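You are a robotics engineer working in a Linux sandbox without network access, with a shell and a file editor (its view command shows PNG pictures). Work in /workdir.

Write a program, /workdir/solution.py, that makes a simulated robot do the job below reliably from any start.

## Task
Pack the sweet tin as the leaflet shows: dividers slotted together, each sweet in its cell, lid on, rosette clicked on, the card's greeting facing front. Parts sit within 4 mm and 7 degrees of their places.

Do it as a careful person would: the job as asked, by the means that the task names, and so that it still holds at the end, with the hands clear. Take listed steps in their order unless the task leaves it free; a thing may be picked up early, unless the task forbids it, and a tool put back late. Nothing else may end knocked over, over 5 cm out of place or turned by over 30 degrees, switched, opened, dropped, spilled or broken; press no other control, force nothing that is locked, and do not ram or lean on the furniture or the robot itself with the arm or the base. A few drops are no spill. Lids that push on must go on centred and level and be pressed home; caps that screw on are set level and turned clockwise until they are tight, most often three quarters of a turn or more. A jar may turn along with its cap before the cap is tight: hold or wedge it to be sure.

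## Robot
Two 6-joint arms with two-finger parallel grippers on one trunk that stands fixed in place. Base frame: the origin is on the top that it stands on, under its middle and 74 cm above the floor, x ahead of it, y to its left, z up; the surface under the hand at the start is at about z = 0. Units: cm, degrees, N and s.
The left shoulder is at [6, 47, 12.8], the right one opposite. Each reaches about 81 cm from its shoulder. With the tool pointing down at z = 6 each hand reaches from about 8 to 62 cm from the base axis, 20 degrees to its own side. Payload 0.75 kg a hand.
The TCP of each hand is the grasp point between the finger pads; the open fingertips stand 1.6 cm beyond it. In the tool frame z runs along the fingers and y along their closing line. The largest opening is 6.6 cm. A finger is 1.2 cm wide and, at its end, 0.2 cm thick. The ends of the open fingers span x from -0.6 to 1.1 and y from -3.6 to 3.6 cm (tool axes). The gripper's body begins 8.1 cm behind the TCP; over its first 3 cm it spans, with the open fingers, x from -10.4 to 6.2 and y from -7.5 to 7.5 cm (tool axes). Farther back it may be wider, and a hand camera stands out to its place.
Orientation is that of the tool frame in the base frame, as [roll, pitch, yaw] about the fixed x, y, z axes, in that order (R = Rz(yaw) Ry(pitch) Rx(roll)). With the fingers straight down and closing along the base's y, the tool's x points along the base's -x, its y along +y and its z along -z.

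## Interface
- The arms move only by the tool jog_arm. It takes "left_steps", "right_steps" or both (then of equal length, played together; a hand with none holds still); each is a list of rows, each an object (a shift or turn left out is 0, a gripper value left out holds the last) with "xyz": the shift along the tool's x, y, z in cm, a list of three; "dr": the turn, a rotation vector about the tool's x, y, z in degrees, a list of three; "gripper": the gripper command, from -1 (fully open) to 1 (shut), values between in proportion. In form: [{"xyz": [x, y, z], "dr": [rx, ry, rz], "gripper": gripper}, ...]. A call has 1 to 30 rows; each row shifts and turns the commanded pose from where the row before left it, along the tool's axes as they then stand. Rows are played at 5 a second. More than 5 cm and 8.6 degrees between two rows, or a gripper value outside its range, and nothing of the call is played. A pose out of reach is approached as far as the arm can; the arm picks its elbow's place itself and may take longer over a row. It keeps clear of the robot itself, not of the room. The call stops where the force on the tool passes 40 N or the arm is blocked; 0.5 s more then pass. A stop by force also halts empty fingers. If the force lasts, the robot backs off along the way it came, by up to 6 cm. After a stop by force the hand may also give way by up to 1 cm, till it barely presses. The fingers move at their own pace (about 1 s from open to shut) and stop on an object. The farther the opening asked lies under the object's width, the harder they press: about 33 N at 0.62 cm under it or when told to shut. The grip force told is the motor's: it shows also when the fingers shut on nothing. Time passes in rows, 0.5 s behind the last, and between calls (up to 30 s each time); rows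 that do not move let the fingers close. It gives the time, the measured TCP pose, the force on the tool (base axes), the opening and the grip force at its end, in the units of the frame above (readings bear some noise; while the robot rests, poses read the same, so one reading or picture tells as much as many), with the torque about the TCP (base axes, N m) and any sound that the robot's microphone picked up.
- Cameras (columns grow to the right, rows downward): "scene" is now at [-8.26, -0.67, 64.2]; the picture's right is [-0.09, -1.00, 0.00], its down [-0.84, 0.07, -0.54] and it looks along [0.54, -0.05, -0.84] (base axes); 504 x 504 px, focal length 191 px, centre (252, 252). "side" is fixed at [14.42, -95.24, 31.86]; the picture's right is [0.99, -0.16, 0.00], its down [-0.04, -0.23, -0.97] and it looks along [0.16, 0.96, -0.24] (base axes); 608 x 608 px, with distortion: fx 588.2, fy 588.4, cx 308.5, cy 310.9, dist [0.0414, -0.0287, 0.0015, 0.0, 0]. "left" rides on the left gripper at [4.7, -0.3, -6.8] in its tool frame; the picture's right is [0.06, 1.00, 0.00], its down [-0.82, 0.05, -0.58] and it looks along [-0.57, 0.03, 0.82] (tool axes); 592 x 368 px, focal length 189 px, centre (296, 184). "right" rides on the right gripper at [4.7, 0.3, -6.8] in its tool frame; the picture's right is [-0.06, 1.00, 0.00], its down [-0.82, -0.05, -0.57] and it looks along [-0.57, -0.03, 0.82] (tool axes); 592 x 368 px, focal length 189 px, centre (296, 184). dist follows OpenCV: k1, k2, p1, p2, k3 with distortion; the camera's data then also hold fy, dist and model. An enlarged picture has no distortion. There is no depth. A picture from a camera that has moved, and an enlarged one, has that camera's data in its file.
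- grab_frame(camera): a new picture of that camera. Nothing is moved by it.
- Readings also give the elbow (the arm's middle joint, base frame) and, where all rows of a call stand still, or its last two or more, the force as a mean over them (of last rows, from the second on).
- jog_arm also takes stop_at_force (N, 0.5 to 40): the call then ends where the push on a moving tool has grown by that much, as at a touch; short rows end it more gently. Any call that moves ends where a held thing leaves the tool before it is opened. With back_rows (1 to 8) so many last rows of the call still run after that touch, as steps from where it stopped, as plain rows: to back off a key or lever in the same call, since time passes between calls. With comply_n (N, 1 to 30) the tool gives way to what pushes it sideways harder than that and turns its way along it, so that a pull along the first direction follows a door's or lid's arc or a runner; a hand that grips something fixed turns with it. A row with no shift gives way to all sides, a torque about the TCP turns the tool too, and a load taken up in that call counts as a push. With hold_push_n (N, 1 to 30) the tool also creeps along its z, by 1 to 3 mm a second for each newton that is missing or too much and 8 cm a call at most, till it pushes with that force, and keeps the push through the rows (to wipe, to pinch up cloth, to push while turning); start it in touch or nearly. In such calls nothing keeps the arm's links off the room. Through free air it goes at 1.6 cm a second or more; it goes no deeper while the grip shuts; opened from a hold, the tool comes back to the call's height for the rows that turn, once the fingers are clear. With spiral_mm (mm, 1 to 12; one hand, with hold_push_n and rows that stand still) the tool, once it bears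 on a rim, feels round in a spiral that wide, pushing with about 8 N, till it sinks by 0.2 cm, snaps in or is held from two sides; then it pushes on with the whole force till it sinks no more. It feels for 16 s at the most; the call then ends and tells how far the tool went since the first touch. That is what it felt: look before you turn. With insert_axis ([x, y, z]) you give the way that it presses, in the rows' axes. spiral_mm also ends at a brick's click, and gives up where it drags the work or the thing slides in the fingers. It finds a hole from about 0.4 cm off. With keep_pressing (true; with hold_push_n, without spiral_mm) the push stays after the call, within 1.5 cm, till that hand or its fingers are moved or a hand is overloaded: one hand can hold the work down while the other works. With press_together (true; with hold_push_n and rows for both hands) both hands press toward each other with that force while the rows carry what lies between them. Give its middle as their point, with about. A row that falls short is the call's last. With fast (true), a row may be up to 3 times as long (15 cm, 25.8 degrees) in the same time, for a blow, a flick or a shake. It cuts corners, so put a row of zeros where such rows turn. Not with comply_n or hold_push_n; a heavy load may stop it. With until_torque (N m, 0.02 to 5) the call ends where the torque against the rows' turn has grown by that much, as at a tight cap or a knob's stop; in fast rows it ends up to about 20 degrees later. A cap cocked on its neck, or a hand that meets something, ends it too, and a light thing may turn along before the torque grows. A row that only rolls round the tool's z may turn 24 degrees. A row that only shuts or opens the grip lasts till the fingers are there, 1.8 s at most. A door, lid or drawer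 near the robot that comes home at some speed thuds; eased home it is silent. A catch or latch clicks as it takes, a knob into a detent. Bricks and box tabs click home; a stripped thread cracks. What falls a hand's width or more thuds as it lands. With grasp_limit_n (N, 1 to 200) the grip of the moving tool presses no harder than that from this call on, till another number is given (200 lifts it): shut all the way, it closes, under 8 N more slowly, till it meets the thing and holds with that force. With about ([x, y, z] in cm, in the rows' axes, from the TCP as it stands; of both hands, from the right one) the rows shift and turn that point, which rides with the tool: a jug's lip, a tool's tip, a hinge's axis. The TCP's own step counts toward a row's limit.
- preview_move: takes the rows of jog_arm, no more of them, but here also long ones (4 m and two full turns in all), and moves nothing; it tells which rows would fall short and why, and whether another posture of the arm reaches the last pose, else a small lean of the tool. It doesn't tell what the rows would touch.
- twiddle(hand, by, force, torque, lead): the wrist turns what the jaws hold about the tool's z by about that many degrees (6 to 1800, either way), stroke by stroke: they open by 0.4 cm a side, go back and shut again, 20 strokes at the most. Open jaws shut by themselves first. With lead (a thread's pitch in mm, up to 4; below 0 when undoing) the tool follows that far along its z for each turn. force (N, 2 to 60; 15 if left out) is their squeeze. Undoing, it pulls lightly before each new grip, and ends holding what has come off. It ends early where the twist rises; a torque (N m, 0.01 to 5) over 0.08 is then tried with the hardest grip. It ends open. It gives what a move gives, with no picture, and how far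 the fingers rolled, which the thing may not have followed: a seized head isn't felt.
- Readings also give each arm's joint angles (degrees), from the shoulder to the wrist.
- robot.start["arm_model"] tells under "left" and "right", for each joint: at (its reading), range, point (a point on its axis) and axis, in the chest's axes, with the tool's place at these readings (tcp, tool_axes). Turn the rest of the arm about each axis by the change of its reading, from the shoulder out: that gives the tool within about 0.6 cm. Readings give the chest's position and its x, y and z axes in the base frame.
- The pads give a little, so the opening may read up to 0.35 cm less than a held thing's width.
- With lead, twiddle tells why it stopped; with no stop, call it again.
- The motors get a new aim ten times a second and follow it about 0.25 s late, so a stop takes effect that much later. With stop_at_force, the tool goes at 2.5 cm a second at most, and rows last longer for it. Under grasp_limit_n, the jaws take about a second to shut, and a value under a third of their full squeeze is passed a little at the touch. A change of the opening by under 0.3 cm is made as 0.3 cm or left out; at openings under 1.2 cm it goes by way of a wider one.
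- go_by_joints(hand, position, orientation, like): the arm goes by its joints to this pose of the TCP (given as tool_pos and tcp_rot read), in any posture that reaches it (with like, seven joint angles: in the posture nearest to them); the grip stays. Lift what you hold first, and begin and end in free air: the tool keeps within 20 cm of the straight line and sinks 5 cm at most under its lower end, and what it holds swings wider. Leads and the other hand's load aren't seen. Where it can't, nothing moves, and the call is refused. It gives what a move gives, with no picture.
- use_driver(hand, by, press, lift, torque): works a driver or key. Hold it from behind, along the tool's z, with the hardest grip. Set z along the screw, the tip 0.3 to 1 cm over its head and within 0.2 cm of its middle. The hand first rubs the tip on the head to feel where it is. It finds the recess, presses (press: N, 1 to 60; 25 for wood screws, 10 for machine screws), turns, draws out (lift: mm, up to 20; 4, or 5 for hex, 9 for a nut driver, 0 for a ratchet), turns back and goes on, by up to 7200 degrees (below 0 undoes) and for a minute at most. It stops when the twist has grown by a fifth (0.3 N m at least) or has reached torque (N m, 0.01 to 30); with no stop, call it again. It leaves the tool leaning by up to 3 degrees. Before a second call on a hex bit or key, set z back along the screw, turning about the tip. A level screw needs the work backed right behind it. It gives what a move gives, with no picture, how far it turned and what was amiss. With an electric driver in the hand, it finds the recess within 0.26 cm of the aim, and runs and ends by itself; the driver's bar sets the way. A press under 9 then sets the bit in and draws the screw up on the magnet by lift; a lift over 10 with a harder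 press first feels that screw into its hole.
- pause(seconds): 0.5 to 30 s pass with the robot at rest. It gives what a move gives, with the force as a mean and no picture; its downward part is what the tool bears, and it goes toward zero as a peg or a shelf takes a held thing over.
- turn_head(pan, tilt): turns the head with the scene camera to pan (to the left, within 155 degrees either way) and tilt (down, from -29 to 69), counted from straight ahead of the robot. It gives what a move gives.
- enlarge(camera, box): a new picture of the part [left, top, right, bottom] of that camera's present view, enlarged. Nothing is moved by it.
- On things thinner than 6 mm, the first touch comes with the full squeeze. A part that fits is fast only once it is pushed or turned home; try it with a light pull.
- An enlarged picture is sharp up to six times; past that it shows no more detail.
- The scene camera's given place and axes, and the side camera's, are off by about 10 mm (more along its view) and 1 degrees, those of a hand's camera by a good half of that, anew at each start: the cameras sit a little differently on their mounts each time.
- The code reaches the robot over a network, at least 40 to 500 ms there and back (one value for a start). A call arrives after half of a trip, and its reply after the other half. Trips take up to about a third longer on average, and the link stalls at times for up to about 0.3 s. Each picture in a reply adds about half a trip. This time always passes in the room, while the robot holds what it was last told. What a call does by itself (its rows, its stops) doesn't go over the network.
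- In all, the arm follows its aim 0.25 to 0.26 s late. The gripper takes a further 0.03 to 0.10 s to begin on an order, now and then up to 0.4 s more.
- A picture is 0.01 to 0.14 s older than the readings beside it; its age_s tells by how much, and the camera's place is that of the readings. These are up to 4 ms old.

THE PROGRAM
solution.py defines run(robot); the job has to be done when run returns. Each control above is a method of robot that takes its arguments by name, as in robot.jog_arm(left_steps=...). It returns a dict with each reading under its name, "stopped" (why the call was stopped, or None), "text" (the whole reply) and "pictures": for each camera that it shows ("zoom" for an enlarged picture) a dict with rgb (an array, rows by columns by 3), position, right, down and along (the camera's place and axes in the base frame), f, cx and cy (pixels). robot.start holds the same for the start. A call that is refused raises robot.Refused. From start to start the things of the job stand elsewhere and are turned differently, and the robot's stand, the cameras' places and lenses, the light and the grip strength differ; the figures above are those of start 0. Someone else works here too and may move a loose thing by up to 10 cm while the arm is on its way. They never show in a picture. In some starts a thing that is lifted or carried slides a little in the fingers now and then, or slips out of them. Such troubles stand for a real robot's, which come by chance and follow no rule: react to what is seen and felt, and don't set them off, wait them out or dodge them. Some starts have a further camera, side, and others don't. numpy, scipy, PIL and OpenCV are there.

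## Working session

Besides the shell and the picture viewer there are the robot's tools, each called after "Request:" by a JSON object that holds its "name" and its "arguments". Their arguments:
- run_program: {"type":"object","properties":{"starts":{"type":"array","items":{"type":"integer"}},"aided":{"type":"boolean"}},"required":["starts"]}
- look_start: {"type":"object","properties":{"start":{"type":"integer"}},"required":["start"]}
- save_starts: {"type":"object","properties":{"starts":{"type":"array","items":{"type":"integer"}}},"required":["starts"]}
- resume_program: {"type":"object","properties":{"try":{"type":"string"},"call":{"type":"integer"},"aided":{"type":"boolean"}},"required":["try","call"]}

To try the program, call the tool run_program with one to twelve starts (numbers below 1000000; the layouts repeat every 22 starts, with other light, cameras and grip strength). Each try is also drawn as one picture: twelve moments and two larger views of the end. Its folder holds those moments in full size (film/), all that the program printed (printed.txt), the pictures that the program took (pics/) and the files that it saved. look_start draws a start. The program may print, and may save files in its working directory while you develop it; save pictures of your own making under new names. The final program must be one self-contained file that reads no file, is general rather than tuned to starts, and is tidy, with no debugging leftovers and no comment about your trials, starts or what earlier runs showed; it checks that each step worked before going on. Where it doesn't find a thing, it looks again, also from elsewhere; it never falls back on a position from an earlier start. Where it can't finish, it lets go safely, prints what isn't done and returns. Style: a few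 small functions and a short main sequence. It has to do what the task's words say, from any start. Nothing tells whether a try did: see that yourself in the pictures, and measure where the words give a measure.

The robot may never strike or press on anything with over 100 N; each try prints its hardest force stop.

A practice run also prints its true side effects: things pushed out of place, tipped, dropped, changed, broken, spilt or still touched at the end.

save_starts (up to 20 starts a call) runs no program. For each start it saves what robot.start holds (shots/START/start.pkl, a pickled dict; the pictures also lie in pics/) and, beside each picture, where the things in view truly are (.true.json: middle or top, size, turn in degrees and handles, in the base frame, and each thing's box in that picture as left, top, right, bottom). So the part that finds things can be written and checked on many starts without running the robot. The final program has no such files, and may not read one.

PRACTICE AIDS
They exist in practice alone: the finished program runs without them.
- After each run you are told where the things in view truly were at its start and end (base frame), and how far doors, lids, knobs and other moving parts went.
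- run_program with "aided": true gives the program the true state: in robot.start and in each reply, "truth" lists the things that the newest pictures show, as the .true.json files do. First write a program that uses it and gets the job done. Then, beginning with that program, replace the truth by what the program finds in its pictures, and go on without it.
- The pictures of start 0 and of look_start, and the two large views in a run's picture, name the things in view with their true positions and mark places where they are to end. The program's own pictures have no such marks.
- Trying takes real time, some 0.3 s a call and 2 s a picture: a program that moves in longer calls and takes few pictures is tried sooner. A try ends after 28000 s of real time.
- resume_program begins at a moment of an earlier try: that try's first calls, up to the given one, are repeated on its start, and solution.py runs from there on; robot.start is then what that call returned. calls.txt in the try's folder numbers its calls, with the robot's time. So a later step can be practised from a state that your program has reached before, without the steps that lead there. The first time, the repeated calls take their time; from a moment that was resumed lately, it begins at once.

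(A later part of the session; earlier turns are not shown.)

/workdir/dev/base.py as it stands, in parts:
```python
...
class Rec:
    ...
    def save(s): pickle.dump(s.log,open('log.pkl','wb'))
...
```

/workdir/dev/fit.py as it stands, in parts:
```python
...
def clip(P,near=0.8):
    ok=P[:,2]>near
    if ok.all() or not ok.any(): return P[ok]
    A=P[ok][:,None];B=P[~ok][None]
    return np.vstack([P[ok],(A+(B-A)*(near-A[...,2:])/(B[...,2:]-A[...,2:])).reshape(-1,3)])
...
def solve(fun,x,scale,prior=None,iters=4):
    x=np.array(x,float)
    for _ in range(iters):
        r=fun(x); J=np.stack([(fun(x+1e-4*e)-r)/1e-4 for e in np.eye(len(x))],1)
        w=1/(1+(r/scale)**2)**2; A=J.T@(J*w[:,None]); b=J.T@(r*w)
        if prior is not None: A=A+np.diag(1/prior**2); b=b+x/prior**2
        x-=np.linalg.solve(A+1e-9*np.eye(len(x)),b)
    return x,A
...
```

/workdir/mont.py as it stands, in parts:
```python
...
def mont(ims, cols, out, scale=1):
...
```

```bash
mkdir -p /workdir/src; cd /workdir; cat > src/a_geometry.py <<'E'
import cv2
import numpy as np
from scipy.spatial.transform import Rotation

inv, norm = np.linalg.inv, np.linalg.norm


class Trouble(Exception):
    """A step did not work out."""


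# ---------------------------------------------------------------- geometry (cm, degrees)

def pose(x=0., y=0., z=0., rx=0., ry=0., rz=0.):
    T = np.eye(4)
    T[:3, :3] = cv2.Rodrigues(np.radians([rx, ry, rz]).astype(float))[0]
    T[:3, 3] = x, y, z
    return T


def twist(T):
    return np.r_[T[:3, 3], Rotation.from_matrix(T[:3, :3]).as_rotvec(degrees=True)]


def frame(position, axes):
    return pose(*position, *Rotation.from_matrix(axes).as_rotvec(degrees=True))


def heading(T):
    return np.degrees(np.arctan2(T[1, 0], T[0, 0]))


def wrap(angle, period=360):
    return (angle + period / 2) % period - period / 2


def apply(T, points):
    return np.asarray(points, float) @ T[:3, :3].T + T[:3, 3]


def raised(T, height):
    return pose(z=height) @ T


def hand(x, y, z, yaw=0., tilt=0.):
    """Fingers down, camera looking toward yaw; a tilt swings the fingers to the camera's side."""
    return pose(x, y, z, rz=yaw) @ pose(ry=180 + tilt)


def least_squares(residual, x, spread, scale, rounds=3):
    """Robust Gauss-Newton with a prior of that spread about zero; gives x and its information."""
    x = np.array(x, float)
    for _ in range(rounds):
        r = residual(x)
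        J = np.stack([(residual(x + 1e-3 * e) - r) / 1e-3 for e in np.eye(len(x))], 1)
        weight = 1 / (1 + (r / scale) ** 2) ** 2
        information = J.T @ (J * weight[:, None])
        x -= np.linalg.solve(information + np.diag(1 / spread ** 2), J.T @ (r * weight) + x / spread ** 2)
    return x, information
E
cat > src/b_arm.py <<'E'


# ---------------------------------------------------------------- arms

JOINTS = [0, 1, 3, 4, 5, 6]
MOUNTS = {'left': pose(4.71, -0.28, -6.85, -28.088, -26.431, 83.65),
          'right': pose(4.71, 0.28, -6.85, -26.87, -28.525, 90.236)}
FULL_OPENING = 6.6


class Arm:
    """One arm: kinematics with learnt joint offsets, and moves that make up for joint friction."""

    def __init__(self, robot, side):
        self.robot, self.side, self.reply = robot, side, robot.start
        model, chest = robot.start['arm_model'][side], np.array(robot.start['chest position'])
        self.zero = np.array(model['at'])[JOINTS]
        self.limits = np.array(model['range'])[JOINTS]
        self.pivots = np.array(model['point'])[JOINTS] + chest
        self.axes = np.array(model['axis'])[JOINTS]
        self.axes /= norm(self.axes, axis=1)[:, None]
        self.tool_at_zero = frame(model['tcp'] + chest, np.transpose(model['tool_axes']))
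        self.shoulder = self.pivots[1]
        self.base, self.offsets, self.mount = np.eye(4), np.zeros(6), MOUNTS[side]
        self.lag_trim = np.zeros((3, 6))
        self.q = self.zero
        self.take(robot.start)
        self.command = self.forward(self.q + self.lag(self.q, np.zeros(6, int)))[0]
        self.camera_bias = (robot.start['pictures'][side]['position']
                            - (self.forward(self.q)[0] @ self.mount)[:3, 3])

    def forward(self, q):
        """Tool pose and Jacobian for joint angles q."""
        T, axes, pivots = np.eye(4), [], []
        for axis, pivot, turn in zip(self.axes, self.pivots, q - self.zero):
            axes.append(T[:3, :3] @ axis)
            pivots.append(apply(T, pivot))
            link = pose(0, 0, 0, *axis * turn)
            link[:3, 3] = pivot - link[:3, :3] @ pivot
            T = T @ link
        T = T @ self.tool_at_zero
        return T, np.vstack([np.radians(np.cross(axes, T[:3, 3] - pivots)).T, np.transpose(axes)])

    def inverse(self, T, q):
        """Joint angles near q for the tool pose T; None where there are none."""
        for _ in range(25):
            now, J = self.forward(q)
            error = np.r_[T[:3, 3] - now[:3, 3], twist(T @ inv(now))[3:]]
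            if abs(error).max() < 2e-3:
                return q
            step = np.linalg.solve(J.T @ J + 1e-5 * np.eye(6), J.T @ error)
            q = q + step * min(1, 20 / abs(step).max())
        return None

    def true_pose(self, q):
        return self.base @ self.forward(q + self.offsets)[0]

    @property
    def tool(self):
        return self.true_pose(self.q)

    def joints_for(self, T):
        """Joint readings that put the tool at T, with the elbow up; None if out of reach."""
        wrist = apply(T, [0, 0, -20]) - self.shoulder
        if norm(wrist) > 59.8:
            return None
        bearing = np.degrees(np.arctan2(wrist[1], wrist[0]))
        roll = wrap(heading(T @ pose(rz=90)) - 90 - bearing)
        q = self.inverse(inv(self.base) @ T, np.array([-bearing, 15, 70, 0, 95, roll]))
        if q is None:
            return None
        q = q - self.offsets
        q[5] = wrap(q[5])
        return q if (q > self.limits[:, 0] + 3).all() and (q < self.limits[:, 1] - 3).all() else None

    def lag(self, q, ways):
        """How far the command has to lead each joint that moves in its way (-1, 0 or 1)."""
        reach = norm(self.forward(q)[0][:2, 3] - self.shoulder[:2])
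        sag = np.array([0, -0.35 - 0.021 * reach, -0.4, 0, 0, 0])
        friction = np.array([0.19, 0.6 + 0.012 * reach, 0.62, 0.26, 0.3, 0.26])
        trim = np.where(ways == 0, self.lag_trim[[1, -1]].mean(0), self.lag_trim[ways, range(6)])
        return sag + ways * friction + trim

    def take(self, reply):
        """Keeps the readings of a reply."""
        self.reply = reply
        read = frame(reply[self.side + '_tool_pos'],
                     Rotation.from_euler('xyz', reply[self.side + '_tcp_rot'], degrees=True).as_matrix())
        coarse = np.array(reply[self.side + '_joint angles'])[JOINTS]
        fine = self.inverse(read, coarse)
        self.q = coarse if fine is None else fine
        self.opening = reply[self.side + '_grip_width']

    def jog(self, rows, **options):
        self.take(self.robot.jog_arm(**{self.side + '_steps': rows}, **options))
        if self.reply['stopped']:
            self.command = self.forward(self.q)[0]
            raise Trouble('the %s arm was stopped: %s' % (self.side, self.reply['stopped']))

    def play(self, path):
        """Runs through these joint angles and leaves no joint pulling; gives each joint's last way."""
        ways, mark, commands = np.zeros(6, int), self.q, []
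        for q in path:
            moved = abs(q - mark) > 0.025
            ways, mark = np.where(moved, np.sign(q - mark), ways).astype(int), np.where(moved, q, mark)
            commands.append(self.forward(q + self.lag(q, ways))[0])
        commands += commands[-1:] * 3 + [self.forward(path[-1] + self.lag(path[-1], 0 * ways))[0]]
        rows = []
        for T in commands:
            step = twist(inv(self.command) @ T)
            parts = int(max(norm(step[:3]) / 4.9, norm(step[3:]) / 8.4)) + 1
            for k in range(parts, 0, -1):
                part = twist(inv(self.command) @ T) / k
                rows.append({'xyz': part[:3].tolist(), 'dr': part[3:].tolist()})
                self.command = self.command @ pose(*part)
        for first in range(0, len(rows), 30):
            self.jog(rows[first:first + 30])
        return ways

    def route(self, goal, pace):
        """Joint angles along a sweep round the shoulder to goal, at most pace cm a row."""
        ends = [self.true_pose(q)[:3, 3] - self.shoulder for q in (self.q, goal)]
        polar = np.array([[norm(p[:2]), np.arctan2(p[1], p[0]), p[2]] for p in ends])
        rows = int(1.3 * max(norm(ends[1] - ends[0]) / pace, abs(goal - self.q)[3:].max() / 2 / pace)) + 1
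        path = []
        for t in np.arange(1, rows) / rows:
            t -= 0.3 * np.sin(2 * np.pi * t) / (2 * np.pi)
            q = self.q + t * (goal - self.q)
            radius, bearing, height = polar[0] + t * (polar[1] - polar[0])
            T = self.true_pose(q)
            T[:3, 3] = self.shoulder + [radius * np.cos(bearing), radius * np.sin(bearing), height]
            exact = self.inverse(inv(self.base) @ T, q + self.offsets)
            path.append(q if exact is None else exact - self.offsets)
        return path + [goal]

    def move(self, T, pace=4., within=None, tries=5):
        """Goes to T; with within (cm), in free air, corrects until it is that near."""
        goal = self.joints_for(T)
        if goal is None:
            raise Trouble('the %s hand cannot reach %s' % (self.side, T[:3, 3].round(1)))
        ways = self.play(self.route(goal, pace))
        for _ in range(tries if within else 0):
            self.lag_trim[ways, range(6)] += np.clip(0.7 * (goal - self.q), -0.3, 0.3)
            miss = twist(inv(T) @ self.tool)
            if max(norm(miss[:3]), norm(miss[3:]) / 5) < within:
                break
            ways = self.play([goal])

    def grip(self, opening, force=200):
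        """Sets the opening (0 shuts on whatever is between the fingers) and gives what it reads."""
        self.jog([{'gripper': float(1 - 2 * opening / FULL_OPENING)}, {}], grasp_limit_n=force)
        return self.opening
E
cat > build.py <<'E'
import glob,sys
src=''.join(open(f).read() for f in sorted(glob.glob('/workdir/src/*.py')))
open('/workdir/dev/sol.py','w').write(src)
E
cat > solution.py <<'E'
import sys; sys.path.insert(0,'/workdir/dev')
from base import Rec
import exp
def run(robot):
    robot=Rec(robot)
    try: exp.main(robot)
    finally: robot.save()
E
cat > dev/exp.py <<'E'
from sol import *
import time
np.set_printoptions(precision=2,suppress=True,linewidth=160)
def main(robot):
    L=Arm(robot,'left'); R=Arm(robot,'right')
    t=time.process_time()
    R.move(hand(28,-38,22,20))
    def show(T,tag):
        print(tag,L.reply['time'],twist(inv(T)@L.tool),L.joints_for(T)-L.q)
    for p in [(20,0,12,-90),(21,0.5,12,-90),(21,0.5,8,-90),(21.2,0.4,8,-91),(40,25,12,-90,20),(40,25,8,-90,20),(14,34,12,-50,15),(14,34,9,-50,15)]:
        T=hand(*p); L.move(T); show(T,'open')
        for k in range(3):
            ways=L.play([L.joints_for(T)]); show(T,' it  ')
            L.lag_trim[ways,range(6)]+=np.clip(0.7*(L.joints_for(T)-L.q),-.3,.3)
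        L.take(robot.pause(seconds=3)); show(T,' wait')
    print(L.lag_trim,time.process_time()-t)
E
python build.py; python -c "
import sys; sys.path.insert(0,'dev')
from sol import *
import pickle
class R: start=pickle.load(open('shots/0/start.pkl','rb'))
for s in ('left','right'):
    A=Arm(R,s); print(A.q,A.camera_bias)
    for p in [(20,0,12,-90),(20,0,12,90),(30,-30,12,0),(14,34,9,-50,15),(30,30,12,180)]: print(p,A.joints_for(hand(*p)))
"
```

```text
[5.35676252e+01 2.57083751e+01 5.62318753e+01 2.35606696e-02
 9.89479172e+01 5.35252892e+01] [-0.06990939 -0.04635686 -0.01690566]
(20, 0, 12, -90) [ 7.34019768e+01  2.80844510e+01  7.05211988e+01 -1.00166481e-02
  8.14384468e+01 -1.66399658e+01]
(20, 0, 12, 90) [7.33851161e+01 2.80549427e+01 7.05699995e+01 1.45028869e-02
 8.13360738e+01 1.63339498e+02]
(30, -30, 12, 0) None
(14, 34, 9, -50, 15) [ 56.23767576 -22.26023568 141.20280216   1.66878871  76.02370796
   5.57889929]
(30, 30, 12, 180) [ 3.52803022e+01 -8.15485350e+00  1.20408806e+02 -2.43591316e-02
  6.77134291e+01 -1.44754115e+02]
[ 3.98770916e+01  4.91972405e+00  7.93168424e+01 -2.71411931e-02
  9.63608423e+01  3.97315939e+01] [-0.10733595 -0.04965918 -0.00058877]
(20, 0, 12, -90) [7.34017463e+01 2.81129399e+01 7.04557029e+01 7.83700896e-03
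 8.13858077e+01 1.63357787e+02]
(20, 0, 12, 90) [ 7.34042653e+01  2.81205355e+01  7.04431676e+01 -1.80811523e-02
  8.14795090e+01 -1.66358319e+01]
(30, -30, 12, 0) [ 3.53118117e+01 -8.10539977e+00  1.20350990e+02  2.43165329e-02
  6.77907085e+01  3.52586575e+01]
(14, 34, 9, -50, 15) None
(30, 30, 12, 180) None
```

```bash
cd /workdir; python - <<'E'
s=open('src/b_arm.py').read()
s=s.replace("""        q = self.inverse(inv(self.base) @ T, np.array([-bearing, 15, 70, 0, 95, roll]))""","""        sense = np.sign(self.axes[0, 2])
        q = self.inverse(inv(self.base) @ T, np.array([sense * bearing, 15, 70, 0, 95, -sense * roll]))""")
open('src/b_arm.py','w').write(s)
E
python build.py
```

```text
(no output)
```

Request:
{"name": "run_program", "arguments": {"starts": [0]}}

```text
start 0: the program ran to its end; ended at 91 s after 41 calls; force stops 0; side effects: none; picture: runs/008_start0/film.png
truly, at the start (base frame, cm): sweet tin middle [37.6, -2.7, 2.3], turned -90.0 degrees; long divider middle [42.8, 25.5, 1.6], turned -90.0 degrees; long divider middle [46.3, 25.5, 1.6], turned -90.0 degrees; short divider middle [20.2, -27.6, 1.6], turned -90.0 degrees; short divider middle [23.6, -27.6, 1.6], turned -90.0 degrees; short divider middle [27.0, -27.6, 1.6], turned -90.0 degrees; carrot barfi middle [28.3, 31.4, 2.1], turned 180.0 degrees; pista peda middle [8.5, 23.3, 1.7], turned 55.0 degrees; coconut laddoo middle [21.8, 15.0, 2.1], turned 98.0 degrees; carrot barfi middle [15.1, 19.5, 1.7], turned -160.0 degrees; besan laddoo middle [11.7, 30.7, 1.7], turned 67.0 degrees; carrot barfi middle [35.8, 36.0, 2.1], turned 51.0 degrees; besan laddoo middle [29.1, 22.8, 2.1], turned 87.0 degrees; pista peda middle [21.4, 27.7, 2.1], turned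 114.0 degrees; coconut laddoo middle [28.8, 15.0, 2.1], turned 4.0 degrees; besan laddoo middle [35.8, 29.0, 2.1], turned 98.0 degrees
truly, at the end (base frame, cm): sweet tin middle [37.6, -2.7, 2.3], turned -90.0 degrees; long divider middle [42.8, 25.5, 1.6], turned -90.0 degrees; long divider middle [46.3, 25.5, 1.6], turned -90.0 degrees; short divider middle [20.2, -27.6, 1.6], turned -90.0 degrees; short divider middle [23.6, -27.6, 1.6], turned -90.0 degrees; short divider middle [27.0, -27.6, 1.6], turned -90.0 degrees; carrot barfi middle [28.3, 31.4, 2.1], turned 180.0 degrees; pista peda middle [8.5, 23.3, 1.7], turned 55.0 degrees; coconut laddoo middle [21.8, 15.0, 2.1], turned 98.0 degrees; carrot barfi middle [15.1, 19.5, 1.7], turned -160.0 degrees; besan laddoo middle [11.7, 30.7, 1.7], turned 67.0 degrees; carrot barfi middle [35.8, 36.0, 2.1], turned 51.0 degrees; besan laddoo middle [29.1, 22.8, 2.1], turned 87.0 degrees; pista peda middle [21.4, 27.7, 2.1], turned 114.0 degrees; coconut laddoo middle [28.8, 15.0, 2.1], turned 4.0 degrees; besan laddoo middle [35.8, 29.0, 2.1], turned 98.0 degrees
0.09 -0.07 -0.03  0.11]
 it   32.8 [-0.01 -0.    0.07 -0.    0.    0.1 ] [-0.   -0.06 -0.04  0.    0.1   0.1 ]
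 wait 36.5 [ 0.02 -0.    0.08  0.1   0.    0.1 ] [ 0.05 -0.03 -0.11 -0.1   0.11  0.17]
open 38.1 [ 0.16 -0.11  0.18  0.1   0.5   0.1 ] [-0.09 -0.08 -0.22  0.07 -0.2  -0.01]
 it   39.7 [ 0.01  0.12 -0.06  0.1   0.1  -0.1 ] [ 0.16 -0.11  0.31 -0.06 -0.33  0.08]
 it   41.3 [-0.06 -0.08  0.03 -0.2  -0.1  -0.1 ] [-0.17  0.03 -0.11  0.16  0.24 -0.32]
 it   43.0 [ 0.01 -0.07  0.27  0.1   0.3  -0.2 ] [-0.08 -0.31 -0.01  0.    0.   -0.28]
 wait 46.6 [ 0.01 -0.03  0.22  0.1   0.3  -0.2 ] [-0.03 -0.31  0.08  0.   -0.09 -0.23]
open 50.2 [-0.07 -0.06  0.03 -0.27 -0.    0.19] [-0.19  0.12 -0.28  0.14  0.31 -0.04]
 it   51.8 [-0.04 -0.09  0.01 -0.17  0.1   0.19] [-0.19  0.12 -0.25  0.15  0.13 -0.03]
 it   53.5 [-0.05 -0.03  0.08 -0.    0.1   0.  ] [-0.08 -0.08 -0.09  0.06  0.07 -0.12]
 it   55.1 [ 0.1   0.09 -0.09 -0.03  0.    0.09] [ 0.12  0.02  0.2   0.05 -0.16  0.27]
 wait 58.7 [ 0.09  0.1  -0.07 -0.03 -0.1   0.09] [ 0.16  0.05  0.15 -0.01 -0.06  0.3 ]
open 60.5 [ 0.01  0.12 -0.15 -0.17 -0.1  -0.09] [ 0.04  0.02  0.3   0.04 -0.11  0.02]
 it   62.1 [-0.04  0.06 -0.16 -0.13  0.   -0.19] [-0.08 -0.02  0.33  0.06 -0.22 -0.19]
 it   63.8 [-0.06 -0.01  0.06 -0.07 -0.2  -0.09] [-0.    0.03 -0.16 -0.09  0.31 -0.12]
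 it   65.4 [-0.01 -0.06  0.08  0.13  0.1  -0.09] [-0.02 -0.07 -0.08 -0.02 -0.03 -0.15]
 wait 69.0 [-0.01 -0.03  0.06  0.03  0.1  -0.09] [-0.04 -0.06 -0.05  0.04  0.   -0.17]
open 72.5 [ 0.17  0.07 -0.17  0.07 -0.6   0.1 ] [ 0.19  0.94 -0.14  0.04 -0.2   0.25]
 it   74.1 [ 0.08  0.04 -0.05 -0.03  0.    0.1 ] [ 0.08  0.21 -0.01  0.05 -0.21  0.16]
 it   75.7 [ 0.01 -0.04 -0.01 -0.03 -0.1   0.1 ] [-0.14  0.09 -0.02  0.    0.04 -0.04]
 it   77.4 [ 0.01 -0.04 -0.01 -0.13 -0.1   0.1 ] [-0.26  0.09 -0.03  0.07  0.03 -0.16]
 wait 81.0 [-0.01 -0.06 -0.04 -0.13 -0.1   0.1 ] [-0.28  0.05  0.06  0.06 -0.02 -0.19]
open 82.8 [0.02 0.01 0.14 0.05 0.1  0.19] [ 0.06 -0.11 -0.22 -0.04  0.23  0.28]
 it   84.5 [ 0.04  0.   -0.   -0.13 -0.3   0.1 ] [-0.15  0.33 -0.17  0.12  0.14 -0.09]
 it   86.1 [ 0.01  0.04 -0.04  0.05 -0.3   0.19] [ 0.12  0.3  -0.08  0.01  0.09  0.3 ]
 it   87.7 [-0.11  0.    0.06 -0.07  0.3  -0.1 ] [-0.01 -0.56  0.18  0.04  0.07 -0.1 ]
 wait 91.3 [-0.1   0.01  0.09  0.05  0.3  -0.19] [ 0.12 -0.52  0.11 -0.06  0.12 -0.05]
[[-0.11  0.02 -0.09  0.08  0.   -0.1 ]
 [-0.38 -0.28 -0.2  -0.07  0.15 -0.33]
 [-0.08 -0.13  0.2   0.24  0.18  0.11]] 0.46463375999999995
```

```bash
cd /workdir; cat > dev/exp.py <<'E'
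from sol import *
import pickle
def main(robot):
    L=Arm(robot,'left')
    T=hand(22,2,14,-70); L.move(T); q0=L.joints_for(T)
    c0=q0+L.lag(q0,np.zeros(6,int)); band=(L.lag(q0,np.ones(6,int))-L.lag(q0,-np.ones(6,int)))/2
    D=[]
    def cmd(c):
        T=L.forward(c)[0]; p=twist(inv(L.command)@T); L.command=L.command@pose(*p)
        L.jog([{'xyz':p[:3].tolist(),'dr':p[3:].tolist()}]); D.append(np.r_[L.reply['time'],c-c0,L.q-q0])
    for a in np.r_[np.arange(0,2.01,.2),2,2,2,np.arange(2,-2.01,-.2),-2,-2,-2,np.arange(-2,0.01,.4),0,0,0]: cmd(c0+a*band)
    for a in [3,3,3,3,2,2,2,-3,-3,-3,-3,-2,-2,-2,1.3,1.3,1.3,0.3,0.3,-1.3,-1.3,-1.3,0,0,0]: cmd(c0+a*band)
    pickle.dump(np.array(D),open('D.pkl','wb'))
E
cat > plot.py <<'E'
import numpy as np, cv2
def plot(series,w=620,h=300,title=''):
    im=np.full((h,w,3),255,np.uint8)
    X=np.concatenate([s[0] for s in series]);Y=np.concatenate([s[1] for s in series])
    x0,x1,y0,y1=X.min(),X.max(),Y.min(),Y.max()
    P=lambda x,y:np.c_[40+(x-x0)/(x1-x0)*(w-50),h-15-(y-y0)/(y1-y0+1e-9)*(h-30)].round().astype(np.int32)
    for y in np.linspace(y0,y1,7):
        p=P(np.array([x0,x1]),np.array([y,y])); cv2.line(im,tuple(p[0].tolist()),tuple(p[1].tolist()),(220,220,220)); cv2.putText(im,'%.2f'%y,(0,int(p[0,1])+4),0,.38,(0,0,0))
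    for s,c in zip(series,[(200,0,0),(0,0,220),(0,150,0),(0,150,200)]):
        p=P(*s); cv2.polylines(im,[p],False,c)
        for a in p: cv2.circle(im,tuple(a.tolist()),2,c,-1)
    cv2.putText(im,title+' x %.1f..%.1f'%(x0,x1),(60,12),0,.4,(0,0,0))
    return im
E
```

```text
(no output)
```

Request:
{"name": "run_program", "arguments": {"starts": [0]}}

```text
start 0: the program crashed; ended at 50 s after 56 calls; force stops 0; side effects: none; picture: runs/009_start0/film.png
truly, at the start (base frame, cm): sweet tin middle [37.6, -2.7, 2.3], turned -90.0 degrees; long divider middle [42.8, 25.5, 1.6], turned -90.0 degrees; long divider middle [46.3, 25.5, 1.6], turned -90.0 degrees; short divider middle [20.2, -27.6, 1.6], turned -90.0 degrees; short divider middle [23.6, -27.6, 1.6], turned -90.0 degrees; short divider middle [27.0, -27.6, 1.6], turned -90.0 degrees; carrot barfi middle [28.3, 31.4, 2.1], turned 180.0 degrees; pista peda middle [8.5, 23.3, 1.7], turned 55.0 degrees; coconut laddoo middle [21.8, 15.0, 2.1], turned 98.0 degrees; carrot barfi middle [15.1, 19.5, 1.7], turned -160.0 degrees; besan laddoo middle [11.7, 30.7, 1.7], turned 67.0 degrees; carrot barfi middle [35.8, 36.0, 2.1], turned 51.0 degrees; besan laddoo middle [29.1, 22.8, 2.1], turned 87.0 degrees; pista peda middle [21.4, 27.7, 2.1], turned 114.0 degrees; coconut laddoo middle [28.8, 15.0, 2.1], turned 4.0 degrees; besan laddoo middle [35.8, 29.0, 2.1], turned 98.0 degrees
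truly, at the end (base frame, cm): sweet tin middle [37.6, -2.7, 2.3], turned -90.0 degrees; long divider middle [42.8, 25.5, 1.6], turned -90.0 degrees; long divider middle [46.3, 25.5, 1.6], turned -90.0 degrees; short divider middle [20.2, -27.6, 1.6], turned -90.0 degrees; short divider middle [23.6, -27.6, 1.6], turned -90.0 degrees; short divider middle [27.0, -27.6, 1.6], turned -90.0 degrees; carrot barfi middle [28.3, 31.4, 2.1], turned 180.0 degrees; pista peda middle [8.5, 23.3, 1.7], turned 55.0 degrees; coconut laddoo middle [21.8, 15.0, 2.1], turned 98.0 degrees; carrot barfi middle [15.1, 19.5, 1.7], turned -160.0 degrees; besan laddoo middle [11.7, 30.7, 1.7], turned 67.0 degrees; carrot barfi middle [35.8, 36.0, 2.1], turned 51.0 degrees; besan laddoo middle [29.1, 22.8, 2.1], turned 87.0 degrees; pista peda middle [21.4, 27.7, 2.1], turned 114.0 degrees; coconut laddoo middle [28.8, 15.0, 2.1], turned 4.0 degrees; besan laddoo middle [35.8, 29.0, 2.1], turned 98.0 degrees
Traceback (most recent call last):
  File "solution.py", line 6, in run
    try: exp.main(robot)
         ~~~~~~~~^^^^^^^
  File "/workdir/dev/exp.py", line 12, in main
    for a in [3,3,3,3,2,2,2,-3,-3,-3,-3,-2,-2,-2,1.3,1.3,1.3,0.3,0.3,-1.3,-1.3,-1.3,0,0,0]: cmd(c0+a*band)
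                                                                                            ~~~^^^^^^^^^^^
  File "/workdir/dev/exp.py", line 10, in cmd
    L.jog([{'xyz':p[:3].tolist(),'dr':p[3:].tolist()}]); D.append(np.r_[L.reply['time'],c-c0,L.q-q0])
    ~~~~~^^^^^^^^^^^^^^^^^^^^^^^^^^^^^^^^^^^^^^^^^^^^^^
  File "/workdir/dev/sol.py", line 155, in jog
    self.take(self.robot.jog_arm(**{self.side + '_steps': rows}, **options))
              ~~~~~~~~~~~~~~~~~~^^^^^^^^^^^^^^^^^^^^^^^^^^^^^^^^^^^^^^^^^^^
  File "/workdir/dev/base.py", line 38, in f
    r=getattr(s.r,n)(**k); s.log.append((n,k,r,dict(s.note))); return r
Refused: row 1 steps farther than a row can; nothing moved
```

```bash
cd /workdir; python -c "
import pickle
from plot import *; from mont import mont
D=pickle.load(open('runs/009_start0/D.pkl','rb'))
mont([plot([(D[:,0],D[:,1+j]),(D[:,0],D[:,7+j])],title=str(j)) for j in range(6)],2,'v/a.png')"
```

```text
Traceback (most recent call last):
  File "<string>", line 4, in <module>
    D=pickle.load(open('runs/009_start0/D.pkl','rb'))
                  ~~~~^^^^^^^^^^^^^^^^^^^^^^^^^^^^^^
FileNotFoundError: [Errno 2] No such file or directory: 'runs/009_start0/D.pkl'
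```

View /workdir/v/a.png

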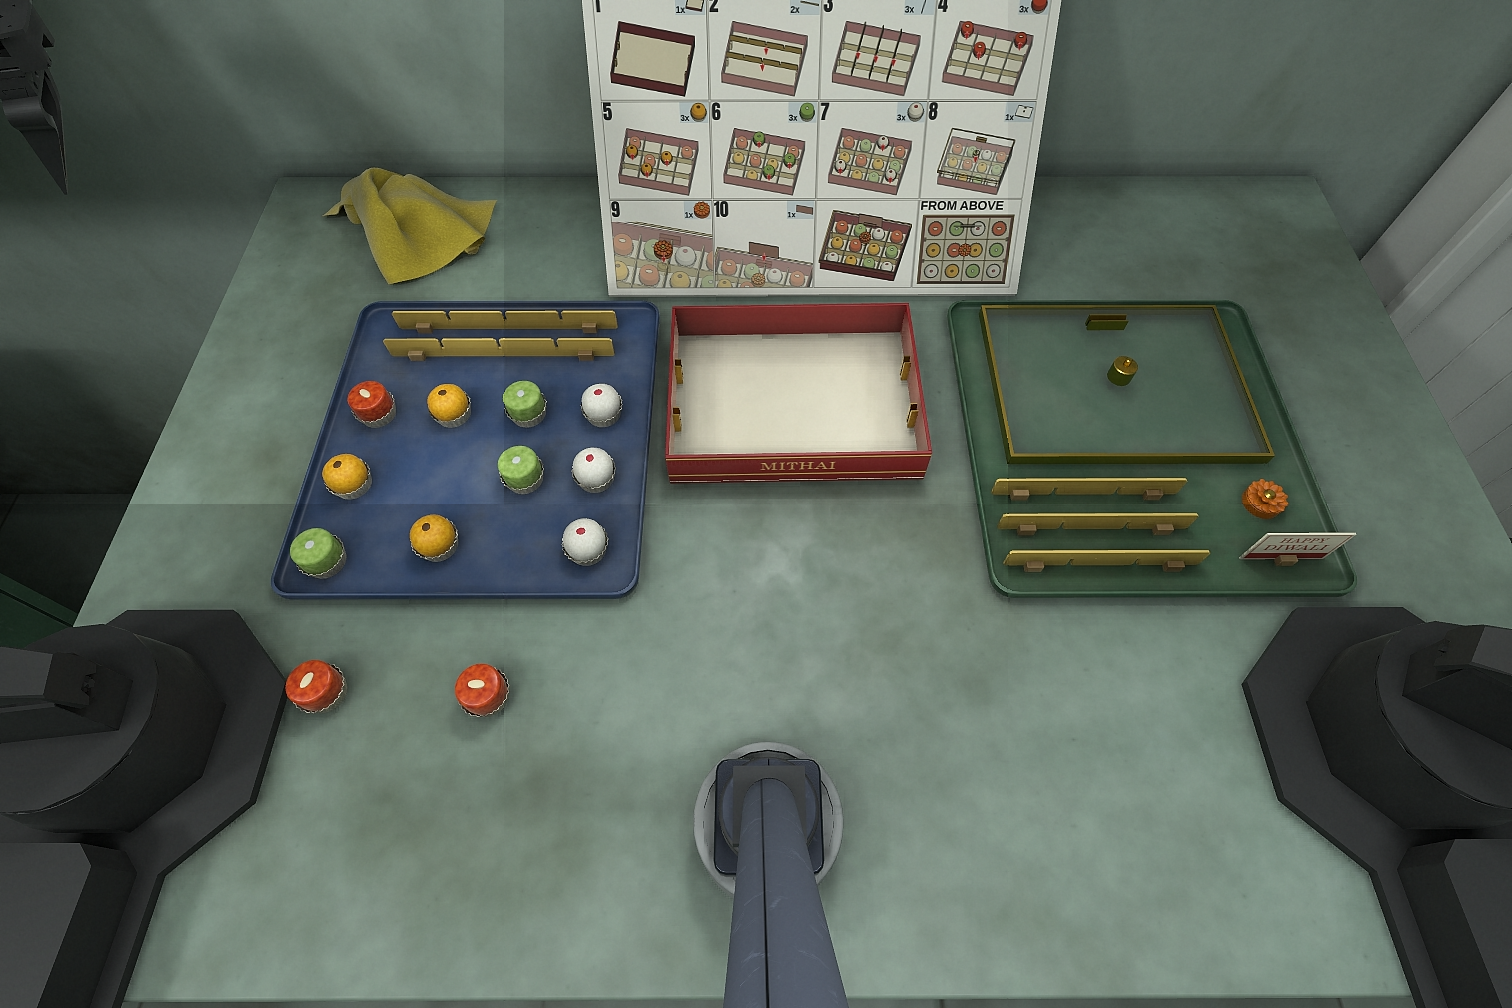

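```bash
cd /workdir; cat > t8.py <<'E'
import sys; sys.path.insert(0,'dev')
from sol import *
import pickle
from plot import *; from mont import mont
log=pickle.load(open('runs/009_start0/log.pkl','rb'))
class R: start=log[0][2]
L=Arm(R,'left'); q0=L.joints_for(hand(22,2,14,-70)); c0=q0+L.lag(q0,np.zeros(6,int)); D=[]
for n,k,r,_ in log[1:]:
    for row in k['left_steps']: L.command=L.command@pose(*row['xyz'],*row['dr'])
    L.take(r); D.append(np.r_[r['time'],L.inverse(L.command,L.q)-c0,L.q-q0])
D=np.array(D)
mont([plot([(D[:,0],D[:,1+j]),(D[:,0],D[:,7+j])],title=str(j),h=260) for j in range(6)],2,'v/a.png')
E
python t8.py
```

```text
(no output)
```

View /workdir/v/a.png

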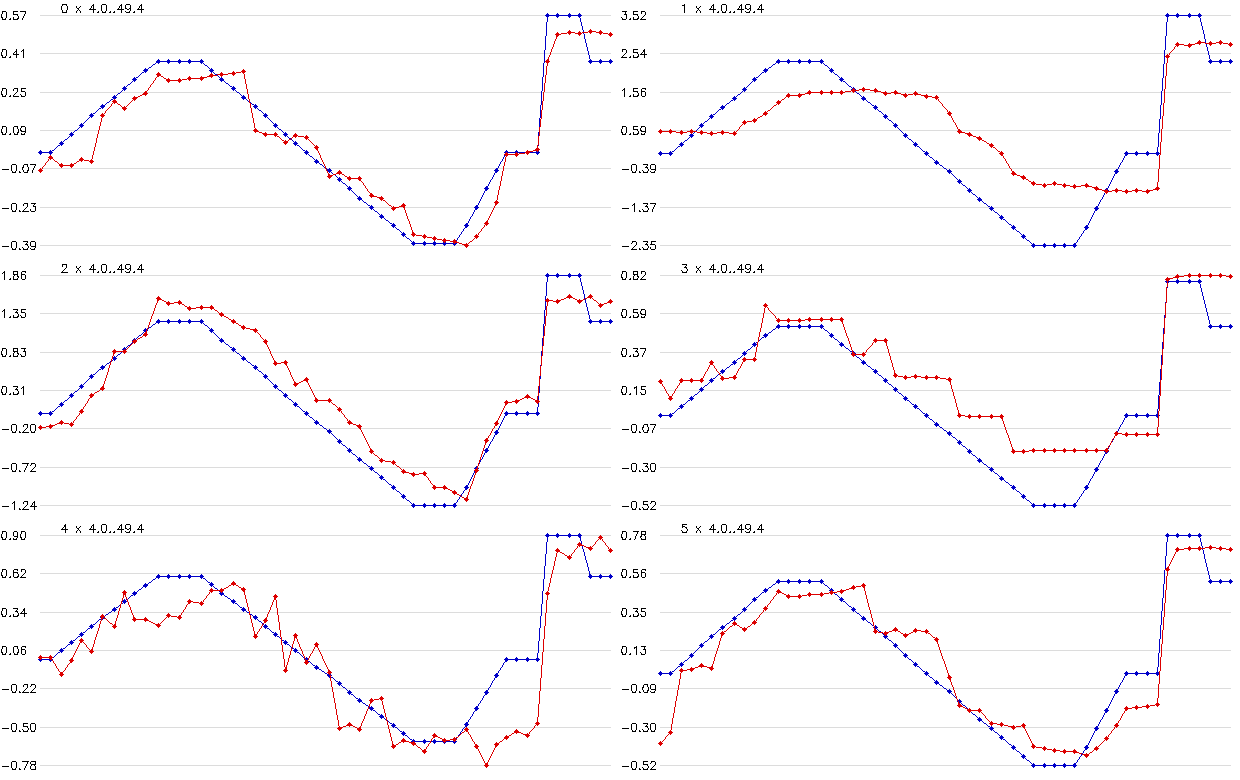

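```bash
cd /workdir; cat >> t8.py <<'E'
np.set_printoptions(precision=2,suppress=True,linewidth=200)
for d,(n,k,r,_) in list(zip(D,log[1:]))[:44]:
    print(d[1:7],np.array(r['left_joint angles'])[JOINTS]-q0,d[7:])
E
python t8.py
```

```text
[ 0. -0.  0. -0. -0.  0.] [-0.01  0.53 -0.17  0.2  -0.01 -0.37] [-0.07  0.57 -0.19  0.2   0.01 -0.4 ]
[ 0. -0.  0. -0. -0.  0.] [-0.01  0.53 -0.17  0.2  -0.01 -0.37] [-0.02  0.56 -0.18  0.1   0.01 -0.33]
[0.04 0.23 0.12 0.05 0.06 0.05] [-0.01  0.53 -0.17  0.2  -0.01  0.03] [-0.06  0.53 -0.12  0.2  -0.11  0.02]
[0.08 0.47 0.25 0.1  0.12 0.1 ] [-0.01  0.53 -0.07  0.2  -0.11  0.03] [-0.05  0.56 -0.15  0.2  -0.01  0.02]
[0.11 0.7  0.37 0.16 0.18 0.16] [-0.01  0.53  0.03  0.2   0.09  0.03] [-0.03  0.54  0.02  0.21  0.14  0.05]
[0.15 0.94 0.5  0.21 0.24 0.21] [-0.01  0.53  0.23  0.3   0.09  0.03] [-0.04  0.5   0.24  0.31  0.06  0.03]
[0.19 1.17 0.62 0.26 0.3  0.26] [0.19 0.53 0.43 0.3  0.29 0.23] [0.15 0.55 0.34 0.22 0.31 0.23]
[0.23 1.41 0.74 0.31 0.36 0.31] [0.19 0.53 0.83 0.3  0.19 0.33] [0.21 0.51 0.84 0.22 0.24 0.28]
[0.27 1.64 0.87 0.36 0.42 0.36] [0.19 0.83 0.83 0.3  0.49 0.33] [0.18 0.78 0.83 0.33 0.48 0.25]
[0.3  1.88 0.99 0.42 0.48 0.42] [0.19 0.83 1.03 0.3  0.29 0.33] [0.23 0.84 0.97 0.33 0.29 0.29]
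[0.34 2.11 1.12 0.47 0.54 0.47] [0.29 1.03 1.03 0.6  0.29 0.43] [0.24 1.03 1.07 0.64 0.29 0.37]
[0.38 2.35 1.24 0.52 0.6  0.52] [0.29 1.33 1.53 0.6  0.29 0.43] [0.33 1.3  1.55 0.55 0.24 0.46]
[0.38 2.35 1.24 0.52 0.6  0.52] [0.29 1.43 1.53 0.6  0.39 0.43] [0.3  1.48 1.49 0.56 0.32 0.43]
[0.38 2.35 1.24 0.52 0.6  0.52] [0.29 1.53 1.53 0.6  0.39 0.43] [0.3  1.49 1.51 0.56 0.3  0.43]
[0.38 2.35 1.24 0.52 0.6  0.52] [0.29 1.53 1.43 0.6  0.39 0.43] [0.31 1.56 1.41 0.56 0.42 0.44]
[0.38 2.35 1.24 0.52 0.6  0.52] [0.29 1.53 1.43 0.6  0.39 0.43] [0.31 1.56 1.43 0.56 0.4  0.44]
[0.34 2.11 1.12 0.47 0.54 0.47] [0.29 1.53 1.43 0.6  0.49 0.43] [0.32 1.56 1.43 0.56 0.5  0.46]
[0.3  1.88 0.99 0.42 0.48 0.42] [0.29 1.53 1.33 0.6  0.59 0.43] [0.32 1.55 1.34 0.56 0.5  0.46]
[0.27 1.64 0.87 0.36 0.42 0.36] [0.29 1.53 1.23 0.4  0.49 0.43] [0.33 1.6  1.24 0.36 0.55 0.49]
[0.23 1.41 0.74 0.31 0.36 0.31] [0.29 1.53 1.23 0.4  0.49 0.43] [0.34 1.63 1.16 0.36 0.51 0.5 ]
[0.19 1.17 0.62 0.26 0.3  0.26] [0.09 1.53 1.23 0.4  0.09 0.23] [0.09 1.6  1.12 0.44 0.17 0.24]
[0.15 0.94 0.5  0.21 0.24 0.21] [0.09 1.53 0.93 0.4  0.29 0.23] [0.08 1.54 0.97 0.44 0.28 0.23]
[0.11 0.7  0.37 0.16 0.18 0.16] [0.09 1.53 0.73 0.2  0.39 0.23] [0.08 1.57 0.68 0.23 0.46 0.25]
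[0.08 0.47 0.25 0.1  0.12 0.1 ] [ 0.09  1.53  0.63  0.2  -0.01  0.23] [ 0.04  1.49  0.69  0.23 -0.08  0.21]
[0.04 0.23 0.12 0.05 0.06 0.05] [0.09 1.53 0.43 0.2  0.09 0.23] [0.07 1.54 0.39 0.23 0.17 0.25]
[-0. -0.  0.  0. -0. -0.] [0.09 1.53 0.33 0.2  0.09 0.23] [ 0.06  1.46  0.46  0.22 -0.02  0.24]
[-0.04 -0.23 -0.12 -0.05 -0.06 -0.05] [0.09 1.43 0.23 0.2  0.09 0.23] [0.02 1.42 0.18 0.22 0.1  0.19]
[-0.08 -0.47 -0.25 -0.1  -0.12 -0.1 ] [-0.11  1.03  0.13  0.2  -0.11  0.03] [-0.1   1.02  0.18  0.21 -0.1  -0.02]
[-0.11 -0.7  -0.37 -0.16 -0.18 -0.16] [-0.11  0.63  0.03 -0.   -0.51 -0.17] [-0.08  0.55  0.06  0.   -0.51 -0.18]
[-0.15 -0.94 -0.5  -0.21 -0.24 -0.21] [-0.11  0.53 -0.17 -0.   -0.51 -0.27] [-0.11  0.49 -0.12 -0.   -0.47 -0.21]
[-0.19 -1.17 -0.62 -0.26 -0.3  -0.26] [-0.11  0.43 -0.17 -0.   -0.51 -0.27] [-0.11  0.38 -0.17 -0.   -0.51 -0.21]
[-0.23 -1.41 -0.74 -0.31 -0.36 -0.31] [-0.11  0.23 -0.57 -0.   -0.31 -0.27] [-0.18  0.21 -0.51 -0.   -0.3  -0.28]
[-0.27 -1.64 -0.87 -0.36 -0.42 -0.36] [-0.21  0.03 -0.67 -0.   -0.31 -0.27] [-0.19  0.01 -0.63 -0.   -0.28 -0.29]
[-0.3  -1.88 -0.99 -0.42 -0.48 -0.42] [-0.21 -0.47 -0.77 -0.2  -0.61 -0.37] [-0.23 -0.5  -0.66 -0.2  -0.64 -0.31]
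[-0.34 -2.11 -1.12 -0.47 -0.54 -0.47] [-0.21 -0.67 -0.77 -0.2  -0.61 -0.37] [-0.22 -0.62 -0.79 -0.21 -0.59 -0.29]
[-0.38 -2.35 -1.24 -0.52 -0.6  -0.52] [-0.31 -0.67 -0.87 -0.2  -0.61 -0.47] [-0.34 -0.77 -0.82 -0.2  -0.61 -0.41]
[-0.38 -2.35 -1.24 -0.52 -0.6  -0.52] [-0.31 -0.77 -0.97 -0.2  -0.61 -0.47] [-0.35 -0.82 -0.81 -0.2  -0.67 -0.42]
[-0.38 -2.35 -1.24 -0.52 -0.6  -0.52] [-0.31 -0.77 -0.97 -0.2  -0.61 -0.47] [-0.36 -0.76 -0.99 -0.2  -0.55 -0.43]
[-0.38 -2.35 -1.24 -0.52 -0.6  -0.52] [-0.31 -0.77 -1.07 -0.2  -0.51 -0.47] [-0.37 -0.81 -0.99 -0.2  -0.59 -0.44]
[-0.38 -2.35 -1.24 -0.52 -0.6  -0.52] [-0.31 -0.87 -1.07 -0.2  -0.51 -0.47] [-0.37 -0.85 -1.06 -0.2  -0.59 -0.44]
[-0.3  -1.88 -0.99 -0.42 -0.48 -0.42] [-0.31 -0.87 -1.07 -0.2  -0.61 -0.47] [-0.39 -0.82 -1.17 -0.2  -0.51 -0.46]
[-0.23 -1.41 -0.74 -0.31 -0.36 -0.31] [-0.31 -0.87 -0.77 -0.2  -0.61 -0.47] [-0.35 -0.9  -0.76 -0.2  -0.64 -0.42]
[-0.15 -0.94 -0.5  -0.21 -0.24 -0.21] [-0.31 -0.97 -0.37 -0.2  -0.71 -0.37] [-0.3  -0.96 -0.37 -0.2  -0.78 -0.37]
[-0.08 -0.47 -0.25 -0.1  -0.12 -0.1 ] [-0.21 -0.97 -0.17 -0.1  -0.61 -0.27] [-0.21 -0.94 -0.13 -0.1  -0.63 -0.29]
```

```bash
cd /workdir; cat > dev/exp.py <<'E'
from sol import *
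import pickle
np.set_printoptions(precision=2,suppress=True,linewidth=160)
def main(robot):
    L=Arm(robot,'left'); out={}
    def cmds(cs):
        rows=[]
        for c in cs:
            T=L.forward(c)[0]; n=int(norm(twist(inv(L.command)@T)[:3])/4.8)+1
            for k in range(n,0,-1):
                p=twist(inv(L.command)@T)/k; L.command=L.command@pose(*p); rows.append({'xyz':p[:3].tolist(),'dr':p[3:].tolist()})
        L.jog(rows)
    rng=np.random.default_rng(0)
    for name in ('reapproach','slow','dither','dither2'):
      E=[]
      for t in range(4):
        T=hand(22+rng.uniform(-5,5),2+rng.uniform(-3,8),14,-90); L.move(T); q0=L.joints_for(T)
        c=q0+L.lag(q0,np.zeros(6,int)); band=np.array([.12,1.1,.4,.2,.25,.2])
        for k in range(5):
            w=np.array([1,1,1,1,-1,1])
            if name=='reapproach': cmds([c-w*(band+.8)]*3+[c+w*band-w*.8*a for a in (.6,.3,.1,0,0,0,0)])
            if name=='slow': cmds([c-w*(band+.8)]*3+[c+w*band-w*.8*a for a in (1,.85,.7,.55,.4,.3,.2,.1,0,0,0,0)])
            if name=='dither': cmds([c+w*(band+.3)*a for a in (1.4,1.4,-1.2,-1.2,1,1,-.85,-.85,.7,.7,-.5,-.5,.3,0,0)])
            if name=='dither2': cmds([c+w*(band+.3)*a for a in (2,-2,1.8,-1.6,1.4,-1.2,1.1,-1,.9,-.8,.6,-.4,0,0)])
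            e=q0-L.q; c=c+e*(1 if k==0 else .6)
            if k: E.append(np.r_[e,twist(inv(T)@L.tool)])
      print(name,np.sqrt((np.array(E)**2).mean(0)))
E
```

```text
(no output)
```

Request:
{"name": "run_program", "arguments": {"starts": [0]}}

```text
start 0: the program ran to its end; ended at 313 s after 96 calls; force stops 0; side effects: none; picture: runs/010_start0/film.png
truly, at the start (base frame, cm): sweet tin middle [37.6, -2.7, 2.3], turned -90.0 degrees; long divider middle [42.8, 25.5, 1.6], turned -90.0 degrees; long divider middle [46.3, 25.5, 1.6], turned -90.0 degrees; short divider middle [20.2, -27.6, 1.6], turned -90.0 degrees; short divider middle [23.6, -27.6, 1.6], turned -90.0 degrees; short divider middle [27.0, -27.6, 1.6], turned -90.0 degrees; carrot barfi middle [28.3, 31.4, 2.1], turned 180.0 degrees; pista peda middle [8.5, 23.3, 1.7], turned 55.0 degrees; coconut laddoo middle [21.8, 15.0, 2.1], turned 98.0 degrees; carrot barfi middle [15.1, 19.5, 1.7], turned -160.0 degrees; besan laddoo middle [11.7, 30.7, 1.7], turned 67.0 degrees; carrot barfi middle [35.8, 36.0, 2.1], turned 51.0 degrees; besan laddoo middle [29.1, 22.8, 2.1], turned 87.0 degrees; pista peda middle [21.4, 27.7, 2.1], turned 114.0 degrees; coconut laddoo middle [28.8, 15.0, 2.1], turned 4.0 degrees; besan laddoo middle [35.8, 29.0, 2.1], turned 98.0 degrees
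truly, at the end (base frame, cm): sweet tin middle [37.6, -2.7, 2.3], turned -90.0 degrees; long divider middle [42.8, 25.5, 1.6], turned -90.0 degrees; long divider middle [46.3, 25.5, 1.6], turned -90.0 degrees; short divider middle [20.2, -27.6, 1.6], turned -90.0 degrees; short divider middle [23.6, -27.6, 1.6], turned -90.0 degrees; short divider middle [27.0, -27.6, 1.6], turned -90.0 degrees; carrot barfi middle [28.3, 31.4, 2.1], turned 180.0 degrees; pista peda middle [8.5, 23.3, 1.7], turned 55.0 degrees; coconut laddoo middle [21.8, 15.0, 2.1], turned 98.0 degrees; carrot barfi middle [15.1, 19.5, 1.7], turned -160.0 degrees; besan laddoo middle [11.7, 30.7, 1.7], turned 67.0 degrees; carrot barfi middle [35.8, 36.0, 2.1], turned 51.0 degrees; besan laddoo middle [29.1, 22.8, 2.1], turned 87.0 degrees; pista peda middle [21.4, 27.7, 2.1], turned 114.0 degrees; coconut laddoo middle [28.8, 15.0, 2.1], turned 4.0 degrees; besan laddoo middle [35.8, 29.0, 2.1], turned 98.0 degrees
reapproach [0.09 0.15 0.26 0.11 0.21 0.21 0.07 0.06 0.08 0.11 0.12 0.24]
slow [0.08 0.18 0.21 0.16 0.24 0.15 0.06 0.06 0.14 0.21 0.28 0.15]
dither [0.13 0.29 0.37 0.11 0.23 0.27 0.13 0.08 0.22 0.12 0.22 0.23]
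dither2 [0.1  0.14 0.3  0.09 0.22 0.11 0.09 0.07 0.14 0.13 0.19 0.11]
```

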